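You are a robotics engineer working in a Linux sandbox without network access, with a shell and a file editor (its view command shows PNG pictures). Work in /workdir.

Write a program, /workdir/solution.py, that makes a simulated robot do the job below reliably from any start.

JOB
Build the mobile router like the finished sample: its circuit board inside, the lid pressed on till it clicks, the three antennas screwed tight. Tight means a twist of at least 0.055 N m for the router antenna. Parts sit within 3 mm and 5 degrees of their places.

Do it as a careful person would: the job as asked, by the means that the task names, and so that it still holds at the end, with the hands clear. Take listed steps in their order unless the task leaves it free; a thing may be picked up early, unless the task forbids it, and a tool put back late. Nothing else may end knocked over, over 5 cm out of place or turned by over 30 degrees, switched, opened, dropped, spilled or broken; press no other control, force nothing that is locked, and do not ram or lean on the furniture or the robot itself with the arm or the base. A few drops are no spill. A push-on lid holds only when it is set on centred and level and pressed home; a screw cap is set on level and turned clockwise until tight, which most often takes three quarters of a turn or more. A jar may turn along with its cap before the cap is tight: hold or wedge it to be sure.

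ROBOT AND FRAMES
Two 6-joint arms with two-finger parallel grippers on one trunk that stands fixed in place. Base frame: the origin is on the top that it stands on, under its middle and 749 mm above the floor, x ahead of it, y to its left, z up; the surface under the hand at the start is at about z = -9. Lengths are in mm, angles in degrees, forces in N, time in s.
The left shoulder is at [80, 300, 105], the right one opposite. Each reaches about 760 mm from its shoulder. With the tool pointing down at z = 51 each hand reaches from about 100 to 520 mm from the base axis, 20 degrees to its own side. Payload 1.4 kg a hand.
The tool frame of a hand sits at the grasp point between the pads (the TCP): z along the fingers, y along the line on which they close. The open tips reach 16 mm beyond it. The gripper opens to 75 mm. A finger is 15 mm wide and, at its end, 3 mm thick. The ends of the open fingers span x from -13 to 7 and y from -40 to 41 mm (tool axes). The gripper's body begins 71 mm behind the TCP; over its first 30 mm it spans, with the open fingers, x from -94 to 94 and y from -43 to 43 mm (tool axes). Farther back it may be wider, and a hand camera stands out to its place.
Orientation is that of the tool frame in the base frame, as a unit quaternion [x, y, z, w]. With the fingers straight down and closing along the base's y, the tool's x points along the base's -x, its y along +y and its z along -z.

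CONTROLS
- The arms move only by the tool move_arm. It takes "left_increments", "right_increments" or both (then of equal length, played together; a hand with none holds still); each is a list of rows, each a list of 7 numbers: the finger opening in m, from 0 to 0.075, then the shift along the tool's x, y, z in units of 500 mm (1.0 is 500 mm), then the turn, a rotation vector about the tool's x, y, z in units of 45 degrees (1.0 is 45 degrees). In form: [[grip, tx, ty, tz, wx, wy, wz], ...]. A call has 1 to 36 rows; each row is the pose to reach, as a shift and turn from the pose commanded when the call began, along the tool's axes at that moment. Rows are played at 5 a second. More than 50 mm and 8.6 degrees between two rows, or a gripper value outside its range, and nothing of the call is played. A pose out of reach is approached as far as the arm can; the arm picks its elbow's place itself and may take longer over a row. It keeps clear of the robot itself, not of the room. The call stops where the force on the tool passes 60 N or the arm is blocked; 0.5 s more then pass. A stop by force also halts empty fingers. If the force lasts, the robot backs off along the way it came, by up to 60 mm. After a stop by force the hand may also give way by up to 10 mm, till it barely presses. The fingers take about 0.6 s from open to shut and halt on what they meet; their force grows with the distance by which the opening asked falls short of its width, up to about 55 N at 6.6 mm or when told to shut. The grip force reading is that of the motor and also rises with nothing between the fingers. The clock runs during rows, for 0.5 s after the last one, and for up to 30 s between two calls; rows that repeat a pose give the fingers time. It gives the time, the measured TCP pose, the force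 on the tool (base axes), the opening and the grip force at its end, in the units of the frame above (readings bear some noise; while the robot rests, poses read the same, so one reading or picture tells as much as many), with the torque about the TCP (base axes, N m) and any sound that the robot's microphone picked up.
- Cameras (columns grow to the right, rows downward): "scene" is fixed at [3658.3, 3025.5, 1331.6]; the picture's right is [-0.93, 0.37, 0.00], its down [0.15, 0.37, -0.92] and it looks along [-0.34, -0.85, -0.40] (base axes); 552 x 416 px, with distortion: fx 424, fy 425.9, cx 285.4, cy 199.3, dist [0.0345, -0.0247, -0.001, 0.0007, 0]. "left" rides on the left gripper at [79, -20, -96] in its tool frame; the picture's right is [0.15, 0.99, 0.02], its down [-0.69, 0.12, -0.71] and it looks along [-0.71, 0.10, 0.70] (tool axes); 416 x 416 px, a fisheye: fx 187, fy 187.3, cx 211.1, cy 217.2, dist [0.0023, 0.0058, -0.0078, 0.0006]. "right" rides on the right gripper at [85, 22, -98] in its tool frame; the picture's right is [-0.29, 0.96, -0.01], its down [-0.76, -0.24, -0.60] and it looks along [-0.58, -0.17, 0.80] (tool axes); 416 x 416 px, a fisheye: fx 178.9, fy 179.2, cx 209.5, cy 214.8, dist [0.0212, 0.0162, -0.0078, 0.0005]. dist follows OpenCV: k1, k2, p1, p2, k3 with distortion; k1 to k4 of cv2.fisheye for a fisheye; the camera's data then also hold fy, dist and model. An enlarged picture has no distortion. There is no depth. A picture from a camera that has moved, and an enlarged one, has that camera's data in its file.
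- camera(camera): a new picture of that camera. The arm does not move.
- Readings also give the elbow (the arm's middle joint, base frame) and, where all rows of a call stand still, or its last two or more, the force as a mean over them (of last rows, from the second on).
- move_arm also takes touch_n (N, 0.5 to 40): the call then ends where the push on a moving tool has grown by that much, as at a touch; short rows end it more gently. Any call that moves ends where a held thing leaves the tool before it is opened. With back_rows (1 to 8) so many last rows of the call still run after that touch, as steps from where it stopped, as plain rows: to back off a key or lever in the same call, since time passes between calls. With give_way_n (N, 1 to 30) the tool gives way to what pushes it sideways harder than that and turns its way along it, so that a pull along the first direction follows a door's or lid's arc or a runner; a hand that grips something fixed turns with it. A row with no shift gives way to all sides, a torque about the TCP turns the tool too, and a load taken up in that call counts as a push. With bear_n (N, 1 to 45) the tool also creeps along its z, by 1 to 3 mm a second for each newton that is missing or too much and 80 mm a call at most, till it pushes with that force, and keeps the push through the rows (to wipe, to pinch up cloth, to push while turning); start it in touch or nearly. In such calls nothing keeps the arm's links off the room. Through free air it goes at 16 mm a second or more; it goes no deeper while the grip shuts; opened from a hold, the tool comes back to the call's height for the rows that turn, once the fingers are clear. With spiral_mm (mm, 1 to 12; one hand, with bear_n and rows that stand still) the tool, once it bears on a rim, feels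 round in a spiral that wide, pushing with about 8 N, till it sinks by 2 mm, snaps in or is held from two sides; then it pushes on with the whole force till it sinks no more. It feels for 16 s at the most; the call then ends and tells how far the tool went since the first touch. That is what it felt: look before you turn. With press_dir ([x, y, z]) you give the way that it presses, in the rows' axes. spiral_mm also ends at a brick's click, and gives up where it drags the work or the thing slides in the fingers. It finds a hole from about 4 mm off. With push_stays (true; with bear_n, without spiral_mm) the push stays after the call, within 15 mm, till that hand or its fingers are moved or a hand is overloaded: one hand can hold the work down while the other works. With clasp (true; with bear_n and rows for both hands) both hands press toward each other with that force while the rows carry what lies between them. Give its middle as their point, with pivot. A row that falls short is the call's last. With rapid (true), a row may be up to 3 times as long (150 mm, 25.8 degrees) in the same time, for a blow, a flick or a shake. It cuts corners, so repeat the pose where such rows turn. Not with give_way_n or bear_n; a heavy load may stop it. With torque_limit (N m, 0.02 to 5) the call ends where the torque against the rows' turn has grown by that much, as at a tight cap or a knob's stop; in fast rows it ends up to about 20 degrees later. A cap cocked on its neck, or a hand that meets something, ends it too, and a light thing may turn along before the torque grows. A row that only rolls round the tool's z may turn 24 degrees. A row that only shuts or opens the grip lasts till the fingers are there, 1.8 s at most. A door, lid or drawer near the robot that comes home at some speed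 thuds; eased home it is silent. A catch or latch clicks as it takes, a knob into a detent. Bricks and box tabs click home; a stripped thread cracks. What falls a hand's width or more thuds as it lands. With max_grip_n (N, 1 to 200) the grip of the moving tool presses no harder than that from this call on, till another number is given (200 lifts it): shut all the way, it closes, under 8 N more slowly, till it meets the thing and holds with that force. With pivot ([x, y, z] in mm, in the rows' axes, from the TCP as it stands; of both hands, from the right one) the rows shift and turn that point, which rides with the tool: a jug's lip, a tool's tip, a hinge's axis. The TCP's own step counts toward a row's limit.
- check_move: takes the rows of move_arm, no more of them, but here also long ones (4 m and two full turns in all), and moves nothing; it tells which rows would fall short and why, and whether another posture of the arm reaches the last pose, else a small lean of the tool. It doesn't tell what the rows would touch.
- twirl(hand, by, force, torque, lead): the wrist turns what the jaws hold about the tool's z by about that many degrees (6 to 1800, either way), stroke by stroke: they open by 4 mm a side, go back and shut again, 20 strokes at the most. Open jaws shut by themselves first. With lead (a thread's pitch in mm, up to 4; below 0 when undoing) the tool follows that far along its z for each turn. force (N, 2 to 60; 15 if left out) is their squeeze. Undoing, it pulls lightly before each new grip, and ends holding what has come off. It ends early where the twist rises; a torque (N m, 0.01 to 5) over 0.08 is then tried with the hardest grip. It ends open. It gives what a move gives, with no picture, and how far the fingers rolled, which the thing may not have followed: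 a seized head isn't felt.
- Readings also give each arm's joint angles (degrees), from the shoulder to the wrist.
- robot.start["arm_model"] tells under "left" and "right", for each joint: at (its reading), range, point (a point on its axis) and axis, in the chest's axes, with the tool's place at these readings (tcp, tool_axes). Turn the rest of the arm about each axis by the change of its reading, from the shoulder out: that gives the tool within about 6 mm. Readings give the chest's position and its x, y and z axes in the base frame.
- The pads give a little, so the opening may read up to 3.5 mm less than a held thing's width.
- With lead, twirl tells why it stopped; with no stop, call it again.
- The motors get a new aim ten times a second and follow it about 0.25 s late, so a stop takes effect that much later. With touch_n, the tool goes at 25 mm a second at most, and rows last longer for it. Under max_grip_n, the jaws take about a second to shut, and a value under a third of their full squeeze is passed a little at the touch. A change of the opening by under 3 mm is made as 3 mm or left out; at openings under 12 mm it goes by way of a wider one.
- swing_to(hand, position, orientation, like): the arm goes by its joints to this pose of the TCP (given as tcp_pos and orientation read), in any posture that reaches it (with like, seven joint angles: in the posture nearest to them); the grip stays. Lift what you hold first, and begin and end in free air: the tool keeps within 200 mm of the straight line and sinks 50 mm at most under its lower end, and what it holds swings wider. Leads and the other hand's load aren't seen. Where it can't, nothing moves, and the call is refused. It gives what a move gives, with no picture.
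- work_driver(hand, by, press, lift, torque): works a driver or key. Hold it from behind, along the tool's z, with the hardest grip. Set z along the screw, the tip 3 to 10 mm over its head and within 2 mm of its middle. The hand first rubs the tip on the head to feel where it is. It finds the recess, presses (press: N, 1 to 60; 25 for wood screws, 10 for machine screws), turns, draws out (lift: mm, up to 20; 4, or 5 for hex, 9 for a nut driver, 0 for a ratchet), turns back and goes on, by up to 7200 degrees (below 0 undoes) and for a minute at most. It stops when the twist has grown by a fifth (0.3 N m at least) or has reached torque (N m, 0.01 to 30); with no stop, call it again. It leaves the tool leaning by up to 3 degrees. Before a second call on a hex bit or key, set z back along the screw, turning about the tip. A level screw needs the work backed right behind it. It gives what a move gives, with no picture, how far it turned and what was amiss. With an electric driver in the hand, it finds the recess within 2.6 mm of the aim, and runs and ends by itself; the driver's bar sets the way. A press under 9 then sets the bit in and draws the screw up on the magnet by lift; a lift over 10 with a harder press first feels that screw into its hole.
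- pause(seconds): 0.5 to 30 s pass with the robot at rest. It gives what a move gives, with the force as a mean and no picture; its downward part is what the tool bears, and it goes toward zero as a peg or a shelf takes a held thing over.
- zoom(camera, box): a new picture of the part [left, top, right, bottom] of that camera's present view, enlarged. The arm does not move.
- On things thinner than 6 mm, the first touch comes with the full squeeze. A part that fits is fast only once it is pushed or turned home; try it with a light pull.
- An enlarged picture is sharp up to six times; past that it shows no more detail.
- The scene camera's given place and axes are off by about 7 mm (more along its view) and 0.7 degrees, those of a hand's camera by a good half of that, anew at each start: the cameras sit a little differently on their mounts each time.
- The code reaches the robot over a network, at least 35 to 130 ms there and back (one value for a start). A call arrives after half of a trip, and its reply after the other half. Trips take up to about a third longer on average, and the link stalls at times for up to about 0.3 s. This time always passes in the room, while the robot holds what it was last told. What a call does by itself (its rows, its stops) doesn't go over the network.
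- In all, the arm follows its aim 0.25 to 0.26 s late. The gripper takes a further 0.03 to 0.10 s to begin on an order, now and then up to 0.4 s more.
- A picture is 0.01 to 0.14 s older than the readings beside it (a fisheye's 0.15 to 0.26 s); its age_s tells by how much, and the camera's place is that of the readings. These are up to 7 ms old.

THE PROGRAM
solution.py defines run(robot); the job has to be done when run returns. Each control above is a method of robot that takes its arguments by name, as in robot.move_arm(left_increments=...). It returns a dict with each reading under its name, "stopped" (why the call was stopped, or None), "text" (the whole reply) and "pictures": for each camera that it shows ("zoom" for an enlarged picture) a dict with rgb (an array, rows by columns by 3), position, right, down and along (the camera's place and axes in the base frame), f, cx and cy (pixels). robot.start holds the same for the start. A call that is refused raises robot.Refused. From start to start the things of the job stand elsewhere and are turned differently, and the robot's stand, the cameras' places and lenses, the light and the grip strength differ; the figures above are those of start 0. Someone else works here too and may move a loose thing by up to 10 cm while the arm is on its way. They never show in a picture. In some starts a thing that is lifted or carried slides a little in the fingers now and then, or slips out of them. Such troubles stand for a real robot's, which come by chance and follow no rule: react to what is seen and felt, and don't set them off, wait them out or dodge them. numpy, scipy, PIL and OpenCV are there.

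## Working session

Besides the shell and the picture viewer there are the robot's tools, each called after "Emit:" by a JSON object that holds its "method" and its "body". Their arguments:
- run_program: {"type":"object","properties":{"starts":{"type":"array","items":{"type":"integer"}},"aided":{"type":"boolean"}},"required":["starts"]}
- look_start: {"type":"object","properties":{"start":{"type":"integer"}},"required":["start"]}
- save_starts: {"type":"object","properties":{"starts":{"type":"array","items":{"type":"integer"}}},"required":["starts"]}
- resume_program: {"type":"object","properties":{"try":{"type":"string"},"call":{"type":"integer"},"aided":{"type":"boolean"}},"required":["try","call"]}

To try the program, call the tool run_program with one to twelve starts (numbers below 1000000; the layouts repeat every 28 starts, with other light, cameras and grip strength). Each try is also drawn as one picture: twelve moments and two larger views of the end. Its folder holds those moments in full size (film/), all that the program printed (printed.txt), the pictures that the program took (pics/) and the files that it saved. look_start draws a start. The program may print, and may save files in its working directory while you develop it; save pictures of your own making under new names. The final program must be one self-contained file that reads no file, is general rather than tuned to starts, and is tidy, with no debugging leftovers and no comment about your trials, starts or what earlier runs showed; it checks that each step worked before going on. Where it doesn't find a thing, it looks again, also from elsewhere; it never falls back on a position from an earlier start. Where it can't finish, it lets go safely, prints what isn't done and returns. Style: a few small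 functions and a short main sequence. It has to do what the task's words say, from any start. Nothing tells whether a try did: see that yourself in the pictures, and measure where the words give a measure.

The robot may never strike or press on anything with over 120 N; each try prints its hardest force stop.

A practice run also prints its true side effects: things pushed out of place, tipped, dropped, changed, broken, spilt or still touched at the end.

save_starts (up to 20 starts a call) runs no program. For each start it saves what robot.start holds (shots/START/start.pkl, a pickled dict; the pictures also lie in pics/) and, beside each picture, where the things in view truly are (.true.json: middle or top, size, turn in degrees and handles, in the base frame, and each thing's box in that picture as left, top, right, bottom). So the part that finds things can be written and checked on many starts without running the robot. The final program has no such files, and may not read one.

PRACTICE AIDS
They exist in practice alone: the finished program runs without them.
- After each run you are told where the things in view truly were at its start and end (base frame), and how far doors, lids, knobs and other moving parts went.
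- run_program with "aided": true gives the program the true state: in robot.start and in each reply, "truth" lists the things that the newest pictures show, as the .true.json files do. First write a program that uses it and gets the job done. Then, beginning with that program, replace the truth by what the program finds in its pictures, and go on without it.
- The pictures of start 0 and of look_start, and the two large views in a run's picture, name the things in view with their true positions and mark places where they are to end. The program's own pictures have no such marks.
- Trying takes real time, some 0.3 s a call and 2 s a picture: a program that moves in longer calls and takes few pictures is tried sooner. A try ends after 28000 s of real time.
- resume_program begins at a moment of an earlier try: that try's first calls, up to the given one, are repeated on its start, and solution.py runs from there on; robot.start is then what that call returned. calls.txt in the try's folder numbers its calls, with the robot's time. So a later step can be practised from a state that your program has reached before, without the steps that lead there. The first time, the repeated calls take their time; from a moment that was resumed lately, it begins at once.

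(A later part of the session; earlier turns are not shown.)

```bash
cd /workdir && cat src/40_belief.py src/50_arm.py src/60_bench.py
```

```text
# ---------------------------------------------------------------- what is known, and how well

class Belief:
    """A Kalman filter over the arms' errors, the parts' places and size, and the table's height."""

    def __init__(self):
        self.x, self.covariance = np.zeros(0), np.zeros((0, 0))
        self.scale, self.table = self.add([1, -4.5], [.04, 4])

    def add(self, means, doubts):
        self.x = np.r_[self.x, means]
        self.covariance = block_diag(self.covariance, np.diag(np.square(doubts)))
        return np.arange(len(self.x) - len(means), len(self.x))

    def loosen(self, indices, doubts):
        self.covariance[indices, indices] += np.square(doubts)

    def forget(self, indices, means, doubts):
        self.x[indices] = means
        self.covariance[indices] = self.covariance[:, indices] = 0
        self.loosen(indices, doubts)

    def fade(self, indices, share, doubt):
        """Keeps only a share of what was known about errors that wander within doubt."""
        self.x[indices] *= share
        self.covariance[indices] *= share
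        self.covariance[:, indices] *= share
        self.loosen(indices, doubt * np.sqrt(1 - share**2))

    def doubt(self, predict):
        """How far off a predicted pose may be in each of its freedoms."""
        back = inv(predict(self.x))
        jacobian = derivative(lambda x: twist(back @ predict(x)), self.x)
        return np.sqrt(np.diag(jacobian @ self.covariance @ jacobian.T))

    def update(self, predict, found, limit=40):
        """Takes in a fitted pose, unless it is too great a surprise."""
        back, x = inv(found.pose), self.x
        depth = np.r_[.004 * back[:3, 3], 0, 0, 0]
        noise = found.covariance / 2 + np.outer(depth, depth) + np.diag(np.square([.1, .1, .15, .2, .2, .12]))
        for _ in range(3):
            jacobian = derivative(lambda state: twist(back @ predict(state)), x)
            surprise = jacobian @ (x - self.x) - twist(back @ predict(x))
            weight = inv(jacobian @ self.covariance @ jacobian.T + noise)
            gain = self.covariance @ jacobian.T @ weight
            x = self.x + gain @ surprise
        if surprise @ weight @ surprise > limit:
            return False
        kept = np.eye(len(x)) - gain @ jacobian
        self.x, self.covariance = x, kept @ self.covariance @ kept.T + gain @ noise @ gain.T
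        return True

    def sized(self, x=None):
        """The matrix that takes a part's model to its real size."""
        return pose(np.eye(3) * (self.x if x is None else x)[self.scale])


# ---------------------------------------------------------------- one arm

class Arm:
    """Moves a hand to true poses, making up for the joints' offsets, sag, backlash and friction."""

    def __init__(self, robot, side, belief):
        self.robot, self.side, self.belief = robot, side, belief
        self.offsets = belief.add([0] * 6, [2.2] * 6)
        self.sag = belief.add([0, .13, .15, 1, 1, 0], [0, .15, .15, .4, .4, 0])
        self.jitter = belief.add([0] * 6, [.12] * 6)
        self.footing = belief.add([0, 0, 0, 0, -.8, 0], [2, 2, 2, .3, .4, 0])
        self.bracket = belief.add([0] * 6, [3, 3, 3, .35, .35, .35])
        self.lens = robot.start["pictures"][side]
        axes = Rotation.from_matrix(np.transpose([self.lens[key] for key in ("right", "down", "along")]))
        self.aim = self.motors = self.motors_in(robot.start)
        self.mount = inv(forward(side, self.aim)) @ pose(axes.as_matrix(), self.lens["position"])
        self.grip, self.heard = 75., ""
        self.load = self.hold = None  # what the fingers hold, and its place in the tool frame
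        self.read(robot.start)

    def motors_in(self, reply):
        rotation = Rotation.from_quat(reply[self.side + "_orientation"]).as_matrix()
        return inverse(self.side, pose(rotation, reply[self.side + "_tcp_pos"]))

    def read(self, reply):
        motors = self.motors_in(reply)
        self.belief.fade(self.jitter, .9 * np.exp(-norm(motors - self.motors) / 30), .12)
        self.reply, self.motors, self.width = reply, motors, reply[self.side + "_width"]
        self.q = motors - BACKLASH * ((self.aim - motors) / (.7 * FRICTION)).clip(-1, 1)
        self.weight = gravity_load(self.side, self.q)
        self.heard += reply["text"]

    def base(self, x):
        return shift(*SHOULDER[self.side]) @ from_twist(x[self.footing]) @ shift(*-SHOULDER[self.side])

    def tool(self, x=None):
        x = self.belief.x if x is None else x
        return self.base(x) @ forward(self.side, self.q + x[self.offsets] + x[self.jitter] + x[self.sag] * self.weight)

    def eye(self, x=None):
        """The camera's pose in the tool frame."""
        return self.mount @ from_twist((self.belief.x if x is None else x)[self.bracket])

    def error_at(self, q):
        x = self.belief.x
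        return x[self.offsets] + x[self.jitter] + x[self.sag] * gravity_load(self.side, q)

    def joints_for(self, tool):
        q = inverse(self.side, inv(self.base(self.belief.x)) @ tool)
        return q - self.error_at(q - self.belief.x[self.offsets])

    def tool_at(self, q):
        return self.base(self.belief.x) @ forward(self.side, q + self.error_at(q))

    def slack(self, tool):
        """Degrees that the tightest joint has left at this pose; below zero it is out of reach."""
        q = self.joints_for(tool)
        return np.minimum(q - JOINT_MIN, JOINT_MAX - q).min()

    def between(self, start, end, step=1.):
        """Joint angles on the way to end, no farther apart than so many of the longest rows."""
        move = twist(inv(forward(self.side, start)) @ forward(self.side, end))
        size = max(norm(move[:3]) / 40, norm(move[3:]) / 7, abs(end - start).max() / 6.5)
        return list(np.linspace(start, end, int(size / step) + 2)[1:])

    def play(self, aims, **options):
        """Commands these joint angles in turn."""
        aims = [aim for start, end in zip([self.aim, *aims], aims) for aim in self.between(start, end)]
        for first in range(0, len(aims), 20):
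            back, part = inv(forward(self.side, self.aim)), aims[first:first + 20]
            rows = [[self.grip / 1000, *(twist(back @ forward(self.side, aim)) / ROW_UNITS).tolist()] for aim in part]
            reply = self.robot.move_arm(**{self.side + "_increments": rows}, **options)
            self.aim = np.array(part[-1])
            self.read(reply)
            problem = reply["stopped"] or ("out of reach" in reply["text"] and "out of reach")
            if self.load and (self.width < 6 or "left the tool" in reply["text"]):
                problem, self.load = f"the {self.load.name} slipped out", None
            if problem:
                self.aim = self.motors
                raise Trouble(f"the {self.side} arm stopped: {problem}")

    def regain(self):
        """Makes the present pose the commanded one, which a call that fell short leaves unknown."""
        here = forward(self.side, self.motors)
        reply = self.robot.swing_to(hand=self.side, position=here[:3, 3].tolist(),
                                    orientation=Rotation.from_matrix(here[:3, :3]).as_quat().tolist())
        self.aim = self.motors
        self.read(reply)

    def admits(self, tool):
        """Whether the robot, which keeps clear of itself, lets the hand come down to this pose."""
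        q = self.joints_for(tool)
        aim = q + 1.5 * friction(self.joints_for(shift(z=15) @ tool), q)
        row = [self.grip / 1000, *(twist(inv(forward(self.side, self.aim)) @ forward(self.side, aim)) / ROW_UNITS).tolist()]
        return "no clear posture" not in self.robot.check_move(**{self.side + "_increments": [row]})["text"]

    def within_limits(self, q):
        """These joint angles with the tool leaning outward, about its tips, as far as the wrist needs."""
        tool = forward(self.side, q)
        pivot = flat(*(tool @ TIPS)[:3, 3], q[0])
        for lean in range(2, 60, 2):
            if q[3] <= JOINT_MAX[3] and q[2] >= JOINT_MIN[2]:
                break
            q = inverse(self.side, pivot @ turn("y", -lean) @ inv(pivot) @ tool)
        return np.clip(q, JOINT_MIN, JOINT_MAX)

    def raised(self, q, height):
        """These joint angles with the tool lifted to a height."""
        while (missing := height - forward(self.side, q)[2, 3]) > 3:
            q, last = self.within_limits(inverse(self.side, shift(z=min(missing, 50)) @ forward(self.side, q))), q
            if abs(q - last).max() < .2 or q[1] == JOINT_MIN[1]:
                break
        return q

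    def follow(self, path, speed=.8, rest=3):
        """Goes through these joint angles, leading each moving joint by its friction."""
        aims = []
        for start, end in zip([self.q, *path], path):
            aims += [q + BIAS + friction(start, end) for q in self.between(start, end, speed)]
        self.play(aims + aims[-1:] * rest)

    def glide(self, goal, speed=.5):
        """Goes to a pose in a straight line."""
        start = self.tool()
        move = twist(inv(start) @ goal)
        shares = np.linspace(0, 1, int(max(norm(move[:3]) / 10, norm(move[3:]) / 5)) + 2)[1:]
        path = [self.within_limits(self.joints_for(start @ from_twist(move * share))) for share in shares]
        self.follow(path, speed, rest=2)

    def nudge(self, goal, point):
        """One small step that brings a point of the tool nearer to where it would be at the goal."""
        def miss(q):
            reached, wanted = self.tool_at(q) @ point, goal @ point
            return np.r_[(reached - wanted)[:3, 3], twist(reached @ inv(wanted))[3:]] / [.15, .15, 1.2, .8, .8, .2]
        jacobian = derivative(miss, self.q)
        step = -solve(jacobian.T @ jacobian + np.diag([30, 8, 30, 1, 1, 1]), jacobian.T @ miss(self.q))
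        jacobian *= abs(step) > [.15, .2, .2, .05, .05, .12]
        step = -solve(jacobian.T @ jacobian + np.diag([10, 4, 10, 1, 1, 1]), jacobian.T @ miss(self.q))
        way = np.sign(step)
        lead = np.clip((self.aim - BIAS - self.q) * way, FRICTION - .15, FRICTION + .6)
        self.play([self.q + BIAS + .85 * step + way * lead] * 2)

    def dip(self, depth, newtons):
        """Lowers the hand against such a force by the shoulder alone, which hardly strays sideways."""
        reach = norm(self.tool()[:2, 3] - SHOULDER[self.side][:2]) - 20
        rest = self.q + BIAS
        angles = np.linspace(0, np.degrees(depth / reach) + newtons * reach / 1000 / STIFFNESS[1], 9)
        self.play([rest, *(rest + np.eye(6)[1] * (FRICTION[1] + angle) for angle in angles)])

    def bearing(self, q, newtons):
        """The command that makes the finger tips bear straight down with this force."""
        lever = np.degrees(derivative(lambda angles: (forward(self.side, angles) @ TIPS)[2:3, 3], q)[0])
        return q + BIAS - newtons * lever / 1000 / STIFFNESS

    def wind(self, tools, newtons):
        """Turns clockwise through these poses while bearing down; gives the twist (N m) that it then meets."""
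        path = [self.joints_for(tool) for tool in tools]
        aims = [self.bearing(end, newtons) + friction(start, end) for start, end in zip(path, path[1:])]
        self.play(aims + aims[-1:])
        by_lag, by_reading = (self.aim - self.q)[5] * STIFFNESS[5], self.reply[self.side + "_ft_torque"][2]
        return (by_lag + by_reading) / 2 - IDLE_TWIST

    def ramp(self, aim, rows):
        self.play([*np.linspace(self.aim, aim, rows + 1)[1:], aim])

    def relax(self):
        self.ramp(self.q + BIAS, 1)

    def set_grip(self, opening, force=200):
        self.grip = float(opening)
        self.play([self.aim] * 2, max_grip_n=force)

    def picture(self, points=None, margin=0):
        """The whole fisheye view, or an enlarged one of these points of the camera's frame."""
        if points is None:
            picture = self.robot.camera(camera=self.side)["pictures"][self.side]
        else:
            pixels = project(self.lens, points).clip(20, 396)
            low, high = pixels.min(0) - margin, pixels.max(0) + margin
            half = np.clip((high - low).max() / 2, 32, 140)
            middle = ((low + high) / 2).clip(half, 416 - half)
            corners = [int(value) for value in (*(middle - half), *(middle + half))]
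            picture = self.robot.zoom(camera=self.side, box=corners)["pictures"]["zoom"]
        return dict(picture, soft=cv2.GaussianBlur(picture["rgb"].astype("f4"), (0, 0), .7))


# ---------------------------------------------------------------- finding and measuring things

class Thing:
    """Something on the table. Its face (length, width, height, colour key) is what a search looks for."""

    def __init__(self, belief, name, shape, face, plinth=0, seat=None):
        self.belief, self.name, self.shape, self.face, self.seat = belief, name, shape, face, seat
        self.state = belief.add([0, 0, 0], [0, 0, 0])  # ahead, left, yaw
        self.perch = belief.add([plinth, 0, 0], [plinth / 4, 0, 0])  # height, pitch, roll: none if it lies on the table
        self.found = self.askew = False

    def place(self, x=None):
        """The matrix that takes its model to where it is, at its real size."""
        x = self.belief.x if x is None else x
        (ahead, left, yaw), (height, pitch, roll) = x[self.state], x[self.perch]
        return flat(ahead, left, x[self.belief.table] + height, yaw) @ turn("y", pitch) @ turn("x", roll) @ self.belief.sized(x)

    def bulk(self):
        length, width, height, key = self.face
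        return self.shape + box(0, 0, length, width, 0, min(height, 10), key)

    def assume(self, place, doubt, askew=False):
        yaw, pitch, roll = Rotation.from_matrix(rigid(place)[:3, :3]).as_euler("ZYX", degrees=True)
        self.belief.forget(self.state, [*place[:2, 3], yaw], doubt)
        if askew or self.askew:
            perch = np.array([place[2, 3] - self.belief.x[self.belief.table], pitch, roll])
            self.belief.forget(self.perch, perch * askew, doubt * askew)
        self.askew = askew


def mirrored(arm, q):
    """Joint angles given for the right arm, for either arm."""
    return np.array(q, float) * ([-1, 1, 1, 1, -1, -1] if arm.side == "left" else 1)


class Bench:
    """The two arms and the things before them."""

    def __init__(self, robot):
        self.belief = belief = Belief()
        self.arms = [Arm(robot, side, belief) for side in ("left", "right")]
        self.sample = Thing(belief, "sample", SAMPLE, (124, 58, 48, LIGHT), plinth=25)
        self.router = Thing(belief, "shell", SHELL + PINS, (124, 58, 10, GREY))
        self.board = Thing(belief, "board", BOARD, (112, 46, 2, GREEN), seat=BOARD_SEAT)
        self.lid = Thing(belief, "lid", LID, (124, 58, 14, LIGHT), seat=LID_SEAT + 1.5)
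        self.holder = Thing(belief, "holder", HOLDER + antennas(SOCKETS, SOCKET_SEAT), (130, 40, 20, WOOD))
        self.antenna = Thing(belief, "antenna", ANTENNA, (9, 9, 9, BLACK))
        self.stray = Thing(belief, "fallen antenna", ANTENNA.moved(LYING), (82, 14, 7, BLACK - LIGHT))
        self.sockets, self.studs = list(SOCKETS), []  # where antennas stand, in the holder and on the router
        self.things = [self.sample, self.board, self.lid, self.holder, self.router]
        self.fixtures = FIXTURES

    def carrier(self, thing):
        return next((arm for arm in self.arms if arm.load is thing), None)

    def clicked(self):
        return any(sound in arm.heard for arm in self.arms for sound in ("snap", "click"))

    def camera(self, arm, x=None):
        """The matrix from a camera's frame, in the models' units, to the base frame."""
        return arm.tool(x) @ arm.eye(x) @ self.belief.sized(x)

    def held(self, arm):
        """The matrix that takes the model of an arm's load to where it is."""
        return arm.tool() @ arm.hold @ self.belief.sized()

    def hand(self, arm):
        """The pieces of a hand, and its load, in its camera's frame."""
        pieces = [PALM, *(shape.moved(shift(y=sign * arm.width / 2)) for sign, shape in FINGERS.items())]
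        pieces += [arm.load.shape.moved(arm.hold @ self.belief.sized())] if arm.load else []
        return [piece.moved(inv(arm.eye() @ self.belief.sized())) for piece in pieces]

    def blockers(self, arm, thing):
        """What may hide a thing from this arm's camera."""
        others = [other for other in self.things if other.found and other is not thing]
        shapes = [other.shape.moved(inv(self.camera(arm)) @ other.place()) for other in others]
        return joined(shapes + self.hand(arm)[:3 if arm.load is thing else 4]).hulls

    def calibrate_camera(self, arm):
        """Finds how the camera sits on the hand, from its view of the fingers."""
        for opening in (20, 75):
            arm.set_grip(opening)
            shape, at = fingers(arm.width), inv(arm.eye())
            picture = arm.picture(apply(at, shape.edges[shape.edges[:, 0, 2] > -25, 0]), 10)
            found = max((fit(picture, Shape(shape.edges), at @ shift(x, y), [3, 3, 3, .4, .4, .4])
                         for x in (-4, 0, 4) for y in (-5, -2.5, 0, 2.5, 5)), key=lambda result: result.points)
            if found.score > .4:
                self.belief.update(lambda x: inv(arm.eye(x)), found)

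    def in_sight(self, arm, thing):
        at = inv(self.camera(arm)) @ thing.place()
        central = unit(at[:3, 3])[2] > .72 and norm(at[:3, 3]) < 480
        return central and Outline(arm.lens, thing.shape, at, self.blockers(arm, thing)).share > .8

    def view(self, arm, thing):
        """A thing's pose in a camera's frame, as a function of the belief's state."""
        return lambda x: inv(self.camera(arm, x)) @ thing.place(x)

    def look(self, arm, thing, widely=False):
        """Measures a thing in an enlarged picture; False if it isn't where it was believed to be."""
        predict, blockers = self.view(arm, thing), self.blockers(arm, thing)
        at, doubt = predict(self.belief.x), self.belief.doubt(predict) + widely * np.array([8, 8, 0, 0, 0, 4])
        spans = np.minimum(2.5 * doubt + [2, 2, 0, 0, 0, 0], [30, 30, 12, 0, 0, 10])
        picture = arm.picture(apply(at, thing.shape.edges[:, 0]), 4 + 180 * spans.max() / norm(at[:3, 3]))
        if arm.load:
            blank_out(picture, self.hand(arm)[-1])
        leeway = 3 * doubt + [2, 2, 1, .5, .5, 1]
        found = fit(picture, thing.shape, at, leeway, blockers, (5, 4, 3, 2, 2))
        in_view = widely or not arm.load or Outline(picture, thing.shape, at, blockers).share > .7
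        if in_view:
            swept = fit(picture, thing.shape, sweep(picture, thing.shape, at, spans, blockers), leeway, blockers)
            found = swept if swept.score > found.score + .05 else found
            found = rocked(picture, thing.shape, found, blockers, .04 if doubt[3] > .7 else .12)
        if found.score < .55 or found.points < 15:
            return False
        sure = found.score > .78 and found.points > 150
        for suspect, doubt in ((thing.state, .1), (thing.state, 15 * in_view), (arm.offsets, 1.5 * sure)):
            self.belief.loosen(suspect, doubt)
            if self.belief.update(predict, found):
                return True
        return False

    def measure(self, arm, shape, place, spans, thing):
        """Fits a shape, which belongs to thing, in all six freedoms; gives its place and the fit's score."""
        camera, blockers = self.camera(arm), self.blockers(arm, thing)
        at = inv(camera) @ place
        picture = arm.picture(apply(at, shape.edges[:, 0]), 12)
        found = fit(picture, shape, at, np.add(spans, .5), blockers)
        if found.score < .8:
            swept = fit(picture, shape, sweep(picture, shape, at, spans, blockers), np.add(spans, .5), blockers)
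            found = best_fit([found, swept])
        return camera @ found.pose, found.score

    def spot(self, arm, picture, thing):
        """Seeks a thing all over a fisheye picture, and checks the likely places in enlarged ones."""
        camera, table, blockers = self.camera(arm), self.belief.x[self.belief.table], self.blockers(arm, thing)
        fits = []
        for place in rectangles([(picture, camera)], thing.face, table):
            thing.assume(place, 50)
            start = sweep(picture, thing.shape, inv(camera) @ thing.place(), (7.5, 7.5, 0, 0, 0, 4), blockers)
            fits.append(fit(picture, thing.shape, start, (8, 8, 12, 2, 2, 5), blockers, (5, 4, 3, 2, 2)))
        for found in sorted(fits, key=lambda result: -result.score)[:2]:
            thing.assume(camera @ found.pose, 50)
            taken = any(other.found and norm((other.place() - thing.place())[:2, 3]) < 45 for other in self.things)
            if found.score > .45 and unit(found.pose[:3, 3])[2] > .6 and not taken:
                thing.found = not (thing is self.lid and has_antennas(picture, found.pose, blockers))
                thing.found = thing.found and self.confirm(arm, thing, found.pose, blockers)
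            if thing.found:
                return

    def confirm(self, arm, thing, at, blockers):
        """Checks in an enlarged picture that a thing is there, and which way round."""
        starts = [at, at @ turn("z", 180)]
        picture = arm.picture(np.concatenate([apply(start, thing.shape.edges[:, 0]) for start in starts]), 8)
        starts = [sweep(picture, thing.shape, start, (5, 5, 5, 0, 0, 2.5), blockers) for start in starts]
        found = best_fit(fit(picture, thing.shape, start, (6, 6, 7, 3.5, 3.5, 4), blockers) for start in starts)
        found = rocked(picture, thing.shape, found, blockers)
        thing.assume(self.camera(arm) @ found.pose, 50)
        return found.score > .6 and found.points > 40 and self.belief.update(self.view(arm, thing), found)

    def spot_askew(self, arm, picture, thing):
        """Seeks a part that has fallen onto another thing and lies tilted."""
        camera, blockers, fits = self.camera(arm), self.blockers(arm, thing), []
        for place in rectangles([(picture, camera)], thing.face, self.belief.x[self.belief.table] + 12):
            for roll, pitch in itertools.product(range(-45, 46, 15), (-14, 0, 14)):
                start = inv(camera) @ place @ self.belief.sized() @ turn("x", roll) @ turn("y", pitch)
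                start = sweep(picture, thing.shape, start, (12, 12, 0, 0, 0, 8), blockers)
                fits.append(fit(picture, thing.shape, start, (8, 8, 12, 8, 8, 8), blockers, (4, 3, 2, 2)))
        for found in sorted(fits, key=lambda result: -result.score * min(result.points, 80))[:3]:
            place, score = self.measure(arm, thing.shape, camera @ found.pose, (4, 4, 8, 6, 6, 4), thing)
            if score > .72 and found.points > 60 and place[2, 3] < 30:
                thing.assume(place, 3, askew=True)
                thing.found = self.look(arm, thing)
                return

    def scan(self, arm):
        """Looks for all that is missing from where the arm is, and measures what else is in sight."""
        picture = arm.picture()
        for piece in self.hand(arm):
            blank_out(picture, piece)
        for thing in self.things:
            if not thing.found and not self.carrier(thing):
                self.spot(arm, picture, thing)
            elif thing.found and self.in_sight(arm, thing):
                self.look(arm, thing)
        return picture

    def find_sign(self, views):
        """Adds the sign that leans over the table, with what stands behind it, to the fixtures."""
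        def score(place):
            fits = [fit(picture, SIGN, inv(camera) @ place, (10, 10, 3, .5, .5, 2), (), (5, 3, 2)) for picture, camera in views]
            return np.mean([found.score for found in fits])
        places = rectangles(views, (322, 112, 4, GREY), self.belief.x[self.belief.table])
        places = [place for place in places if place[:2, 1] @ place[:2, 3] > 250]
        if places:
            self.fixtures += SIGN_SPACE.moved(max(places, key=score))


def has_antennas(picture, lid, blockers):
    outline = Outline(picture, antennas(STUDS, ANTENNA_SEAT - LID_SEAT), lid, blockers)
    if len(outline.edges) < 12:
        return False
    offsets, clarity = outline.offsets(3)
    return np.mean(clarity * (abs(offsets) < 1.5)) > .4
```

```bash
cd /workdir && cat src/70_moving.py src/80_handling.py
```

```text
# ---------------------------------------------------------------- keeping clear of things

HAND = joined([space((-97, 10), (-46, 46), (-101, -71), 14), space((58, 96), (-25, 25), (-125, -85), 19),
               space((-79, -9), (-35, 35), (-170, -120), 25)])
WRIST = space((-85, 35), (-38, 38), (-104, 31), 35).edges[:, 0]
FOREARM = space((-30, 30), (-35, 35), (-245, 0), 35).edges[:, 0]
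UPPER_ARM = space((-39, 39), (-45, 45), (0, 264)) + space((-50, 50), (-38, 38), (-46, 46))
# Where the robot doesn't let an arm go: round its pole, the arms' feet and the other, parked arm.
GUARDED = {side: joined([rod(0, 0, [(64, -50), (64, 51)], LIGHT, gap=999), space((-14, 14), (-14, 14), (45, 700)),
                         rod(60, y, [(56, -50), (56, 80)], LIGHT, gap=999), space((-80, 280), (-.84 * y, -2 * y), (-50, 500))]
                        + [space((12, 108), (foot - 120, foot + 120), (-50, 59)) for foot in (y, -y)])
           for side, (_, y, _) in SHOULDER.items()}


def distance(points, hulls):
    return min((points @ planes[:, :3].T + planes[:, 3]).max(1).min() for planes in hulls)


def obstacles(bench, *left_out):
    things = [thing for thing in bench.things if thing.found and thing not in left_out]
    return bench.fixtures.hulls + [planes for thing in things for planes in thing.bulk().moved(thing.place()).hulls]


@functools.cache
def hand_points(opening):
    return np.r_[HAND.edges[:, 0], fingers(opening).edges[::8, 0]]


def gaps(arm, q, opening, hulls, load=np.zeros((0, 3))):
    """How far an arm at these joint angles, with its load's points, keeps from the hulls and from the robot itself."""
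    upper, fore, wrist, tool = links(arm.side, q)
    hand = np.r_[apply(tool, hand_points(round(opening))), apply(wrist, WRIST)]
    points = np.r_[hand, apply(fore, FOREARM)]
    outer = distance(apply(arm.tool_at(q) @ inv(tool), np.r_[points, apply(tool, load)]), hulls)
    return outer, min(distance(points, GUARDED[arm.side].hulls), distance(apply(inv(upper), hand), UPPER_ARM.hulls))


def clearance(bench, arm):
    """A function that tells how far an arm, as it is loaded now, would keep from everything at given joint angles."""
    load = apply(arm.hold @ bench.belief.sized(), arm.load.bulk().edges[::4, 0]) if arm.load else np.zeros((0, 3))
    hulls = obstacles(bench)
    return lambda q: min(gaps(arm, q, max(arm.width, arm.grip), hulls, load))


def travel(bench, arm, goal):
    """Goes to these joint angles by the lowest route that keeps the arm and its load clear."""
    clear, routes = clearance(bench, arm), []
    enough = np.clip(min(clear(arm.q), clear(goal)) - 1, 8, 22)
    middle = (arm.q + goal) / 2
    start, midway, end = (forward(arm.side, q) for q in (arm.q, middle, goal))
    vias = [middle, arm.within_limits(inverse(arm.side, pose(midway[:3, :3], (start + end)[:3, 3] / 2)))]
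    vias += [np.r_[middle[0], posture, middle[4:]] for posture in ((-5, 115, 70), (10, 100, 70))]
    for height, via in itertools.product(range(0, 290, 28), vias):
        over = [arm.raised(q, height) for q in (arm.q, via, goal)]
        gap = min(map(clear, arm.between(over[0], over[1], .8) + arm.between(over[1], over[2], .8)))
        routes.append((gap - height / 100, over))
        if gap > enough:
            break
    else:
        over = max(routes, key=lambda route: route[0])[1]
    rise, fall = ([arm.raised(q, z) for z in np.arange(*(forward(arm.side, at)[2, 3] for at in (q, top)), 25)[1:]]
                  for q, top in ((arm.q, over[0]), (goal, over[2])))
    path = [arm.q, *rise, *over, *fall[::-1], goal]
    arm.follow([q for last, q in zip(path, path[1:]) if abs(q - last).max() > .01] or [goal])


def park(bench, arm):
    travel(bench, arm, mirrored(arm, (-25, -25, 118, 84, 0, 0)))


def visit(bench, arm, tool):
    """Brings a hand to a pose, or as near as it reaches, with the other arm out of the way."""
    for other in bench.arms:
        if other is not arm and mirrored(other, other.q)[0] > -20:
            park(bench, other)
    travel(bench, arm, arm.within_limits(arm.joints_for(tool)))


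def align(arm, goal, point, tolerance, watch=lambda: None):
    """Nudges the hand until a point of the tool is within tolerance sideways; goal() gives the tool's pose."""
    for attempt in range(16):
        watch()
        wanted, reached = goal() @ point, arm.tool() @ point
        off, turned = (reached - wanted)[:3, 3], twist(reached @ inv(wanted))[3:]
        if max(norm(off[:2]) / tolerance, norm(turned * [.35, .35, 1]) / tolerance, abs(off[2]) / 1.5) < 1 + attempt / 10:
            return
        arm.nudge(goal(), point)


# ---------------------------------------------------------------- searching

VIEWS = [(-8, -8, 84, 84, 0, 0), (32, -14, 96, 84, 0, 0), (62, -8, 90, 84, 0, -25), (65, -25, 110, 84, 0, 0),
         (15, -25, 110, 84, 0, 0)]
MORE_VIEWS = [(0, 0, 72, 84, 0, 0), (-20, -5, 82, 84, 0, 0), (5, 10, 55, 80, 0, 0), (25, 0, 72, 84, 0, -60),
              (45, 10, 55, 84, 0, 0), (50, 0, 75, 84, 0, 70), (55, -8, 90, 84, 0, -80), (40, -30, 110, 84, 0, 0),
              (-20, -25, 115, 84, 0, 0)]


def survey(bench):
    """Calibrates both cameras and arms, and finds the things on the way, without reaching out."""
    for arm in bench.arms:
        arm.follow([arm.q - (0, 10, 0, 0, 0, 0), np.r_[arm.q[0], -14, 96, 84, 0, 0], mirrored(arm, (-5, -25, 118, 84, 0, 0))])
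        bench.calibrate_camera(arm)
    shots = []
    for arm in bench.arms:
        for view in VIEWS:
            arm.follow([mirrored(arm, view)])
            shots.append((bench.scan(arm), copy.copy(arm)))
        park(bench, arm)
    bench.find_sign([(picture, rigid(bench.camera(arm))) for picture, arm in shots])
    find_all(bench)


def find_all(bench):
    """Looks for whatever is lost, from one viewpoint after another."""
    for thing in [thing for thing in bench.things if not bench.carrier(thing)]:
        last_seen = thing.place()[:3, 3]
        views = [(arm, mirrored(arm, view)) for view in VIEWS + MORE_VIEWS for arm in bench.arms]
        views.sort(key=lambda view: norm(apply(view[0].tool_at(view[1]), (-60, 0, 0))[:2] - last_seen[:2]))
        for arm, view in views:
            if not thing.found and clearance(bench, arm)(view) > 10:
                visit(bench, arm, arm.tool_at(view))
                picture = bench.scan(arm)
                if not thing.found and thing in (bench.board, bench.lid, bench.router):
                    bench.spot_askew(arm, picture, thing)
        if not thing.found and thing is not bench.sample:
            raise Trouble(f"the {thing.name} is nowhere to be seen")


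def see(bench, arm, thing):
    if not (bench.look(arm, thing) or bench.look(arm, thing, widely=True)):
        thing.found = False
        raise Trouble(f"the {thing.name} is not where it was")


# ---------------------------------------------------------------- grasping and carrying

# grasps: poses of the finger tips on a part, with their merit; clear: how far above those they are free of it
Grip = namedtuple("Grip", "grasps opening width force clear")
Plan = namedtuple("Plan", "ease arm grasp")


def grasps_at(points, yaws, leans=(0, 12, -12, 25, -25)):
    return [(shift(*point) @ turn("z", yaw) @ DOWN @ turn("y", lean), 1 - abs(lean) / 80 - index / 20)
            for index, point in enumerate(points) for yaw in yaws for lean in leans]


def across(height):
    """Grasps across the lid or the shell, best where they leave the camera a view past its end."""
    return [grasp for way, yaw in ((1, 0), (-1, 180))
            for grasp in grasps_at([(way * x, 0, height) for x in (-18, 0, 18, -38, 38)], [yaw])]


BOARD_GRIP = Grip(grasps_at([(0, -8, 5.5), (0, -4, 8), (0, -12, 8)], (90, -90)), 42, 28, 35, 17)
LID_GRIP = Grip(across(4) + [(grasp, merit / 3) for grasp, merit in across(8.5)], 75, 58, 30, 22)
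SHELL_GRIP = Grip(across(2.5), 75, 58, 35, 34)
PRESS = Grip(grasps_at([(0, -3, ANTENNA_SEAT)], (0, 180, 90, -30, 30, 150, 210), (0, 12, -12)), 0, 0, 0, 0)
ANTENNA_GRIP = Grip([], 30, 14, 30, 34)
SCREW_GRIP = Grip([], 28, 14, 50, 30)
STRAY_GRIP = Grip(grasps_at([(10, 0, 3.5)], [0], (32, 20)) + grasps_at([(10, 0, 3.5)], [180], (-32, -20)), 30, 14, 30, 18)


def tool_for(place, grasp):
    return rigid(place @ grasp) @ inv(TIPS)


def ease(arm, tool, rise, opening, hulls):
    """How well a hand can work at a pose and up to rise above it: 1 is amply, below 0 not at all."""
    slack = min(arm.slack(tool), arm.slack(shift(z=rise) @ tool)) / 5
    if slack < 0:
        return slack
    postures = [arm.joints_for(shift(z=z) @ tool) for z in (0, rise)]
    outer, inner = np.min([gaps(arm, q, opening, hulls) for q in postures], 0)
    inner = min(inner, max(-20, 1.5 * (135 - postures[0][2])))  # a tightly folded elbow is as bad
    return min(1, slack, (outer - 2) / 12, max((inner + 8) / 30, (inner + 25) / 900))


def pick_plans(bench, thing, grip, beside=Shape()):
    """The ways to grasp a thing, the easiest first; beside is what the hand must keep clear of on the thing itself."""
    hulls, plans = obstacles(bench, thing) + beside.moved(thing.place()).hulls, []
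    for arm, (grasp, merit) in itertools.product([arm for arm in bench.arms if not arm.load], grip.grasps):
        tool = tool_for(thing.place(), grasp)
        easy = ease(arm, tool, grip.clear, grip.opening, hulls)
        if easy > 0 and (gaps(arm, arm.joints_for(tool), grip.opening, hulls)[1] > 20 or arm.admits(tool)):
            plans.append(Plan(easy * (merit - abs(arm.joints_for(tool)[5]) / 2000), arm, grasp))
    if not plans:
        raise Trouble(f"no hand can get at the {thing.name}")
    return sorted(plans, key=lambda plan: -plan.ease)


def carry_plan(plans, place, rise, opening, hulls):
    """The one of these ways to pick a part that also serves best to put it at a place."""
    best = Plan(-1, None, None)
    for limit, arm, grasp in plans:
        if limit > best.ease:
            plan = Plan(min(limit, ease(arm, tool_for(place, grasp), rise, opening, hulls)), arm, grasp)
            best = max(best, plan, key=lambda option: option.ease)
    return best


def take(bench, arm, thing, grasp, grip):
    """Comes down on a thing, watching it all the way, and closes the hand."""
    def goal(height):
        return lambda: shift(z=height) @ tool_for(thing.place(), grasp)
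    arm.grip = grip.opening
    visit(bench, arm, goal(grip.clear + 22)())
    see(bench, arm, thing)
    for height, tolerance in ((grip.clear, 2), (0, 1)):
        arm.glide(goal(height)())
        align(arm, goal(height), TIPS, tolerance, lambda: see(bench, arm, thing))
    close_on(bench, arm, grip)


def close_on(bench, arm, grip):
    arm.relax()
    arm.set_grip(0, grip.force)
    if not -5 < arm.width / bench.belief.x[bench.belief.scale] - grip.width < 3:
        raise Trouble(f"the {arm.side} fingers missed")


def pick(bench, plan, thing, grip):
    arm = plan.arm
    take(bench, arm, thing, plan.grasp, grip)
    arm.load, arm.hold, thing.found = thing, rigid(inv(arm.tool()) @ thing.place()), False
    if thing.askew:
        top = max(rectangle(0, 0, *thing.face[:2], 0), key=lambda corner: apply(thing.place(), corner)[2])
        arm.glide(flat(*apply(thing.place(), top), heading(thing.place()[:, 0])) @ shift(*-top) @ inv(arm.hold), .2)
    arm.glide(shift(z=14) @ arm.tool())
    check_hold(bench, arm)


def measure_hold(bench, arm):
    """Measures how the load sits in the fingers, where it may have slid; False if that can't be made out."""
    for spans in ((4, 4, 3, 3, 3, 2), (12, 12, 12, 9, 9, 6)):
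        place, score = bench.measure(arm, arm.load.shape, bench.held(arm), spans, arm.load)
        if score > (.38 if arm.load in (bench.antenna, bench.stray) else .62):
            arm.hold = rigid(inv(arm.tool()) @ place)
            return True
    return False


def check_hold(bench, arm):
    if not measure_hold(bench, arm):
        raise Trouble(f"the {arm.load.name} sits askew in the fingers")
    if arm.load.seat and (inv(arm.hold) @ TIPS)[2, 3] > 11.5:
        raise Trouble(f"the {arm.load.name} has slid to the finger tips")


def let_go(arm, opening, rise):
    arm.load = None
    arm.relax()
    arm.set_grip(opening)
    arm.glide(shift(z=rise) @ arm.tool())


def set_down(bench, arm, place):
    """Puts the load on the table."""
    thing = arm.load
    visit(bench, arm, shift(z=14) @ rigid(place) @ inv(arm.hold))
    measure_hold(bench, arm)
    arm.glide(shift(z=-1) @ rigid(place) @ inv(arm.hold), .2)
    thing.assume(arm.tool() @ arm.hold, 3)
    thing.found = True
    let_go(arm, min(75, arm.width + 16), 50)
    see(bench, arm, thing)


@functools.cache
def footprint(length, width):
    return box(0, 0, length, width, 3, 4, LIGHT, gap=12).edges[:, 0]


def room(thing, place, hulls):
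    return distance(apply(place, footprint(*thing.face[:2])), hulls)


def free_places(bench, thing):
    """Places on the table with room for a thing, the nearest first."""
    x, y, yaw = bench.belief.x[thing.state]
    table, hulls = bench.belief.x[bench.belief.table], obstacles(bench, thing)
    grid = np.array(list(itertools.product(range(160, 401, 24), range(-360, 450, 24), range(-180, 180, 30))))
    for ahead, left, turned in grid[np.argsort(norm((grid - (x, y, 0)) * (1, 1, .6), axis=1))]:
        place = flat(ahead, left, table, yaw + turned) @ bench.belief.sized()
        if room(thing, place, hulls) > 22:
            yield place


def best_move(bench, plans, suits):
    """The nearest free place for the router that suits well, else the best one, and how to carry it there."""
    hulls, best = obstacles(bench, bench.router), (0, None, None)
    for count, place in enumerate(free_places(bench, bench.router)):
        worth = suits(place)
        if worth > best[0]:
            plan = carry_plan(plans, place, 15, SHELL_GRIP.opening, hulls)
            best = max(best, (min(worth, 2 * plan.ease / plans[0].ease), place, plan), key=lambda move: move[0])
        if best[0] > .95 - count / 4000:
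            break
    return best


def bring_router(bench, suits):
    """Moves the router, if need be, to where suits(place) says that the next step can be done with ease."""
    router = bench.router

    def shared(place):
        hulls = obstacles(bench, router)
        return min(max(ease(arm, tool_for(place, grasp), 15, SHELL_GRIP.opening, hulls)
                       for grasp, merit in SHELL_GRIP.grasps if merit == 1) for arm in bench.arms)
    for _ in range(3):
        present = suits(router.place())
        if present > .5:
            return
        plans = pick_plans(bench, router, SHELL_GRIP)
        worth, place, plan = best_move(bench, plans, suits)
        if worth < .5 and len({plan.arm for plan in plans}) < 2:
            worth, place, plan = best_move(bench, plans, shared)
        if place is None or worth < present + .15:
            return
        pick(bench, plan, router, SHELL_GRIP)
        set_down(bench, plan.arm, place)
```

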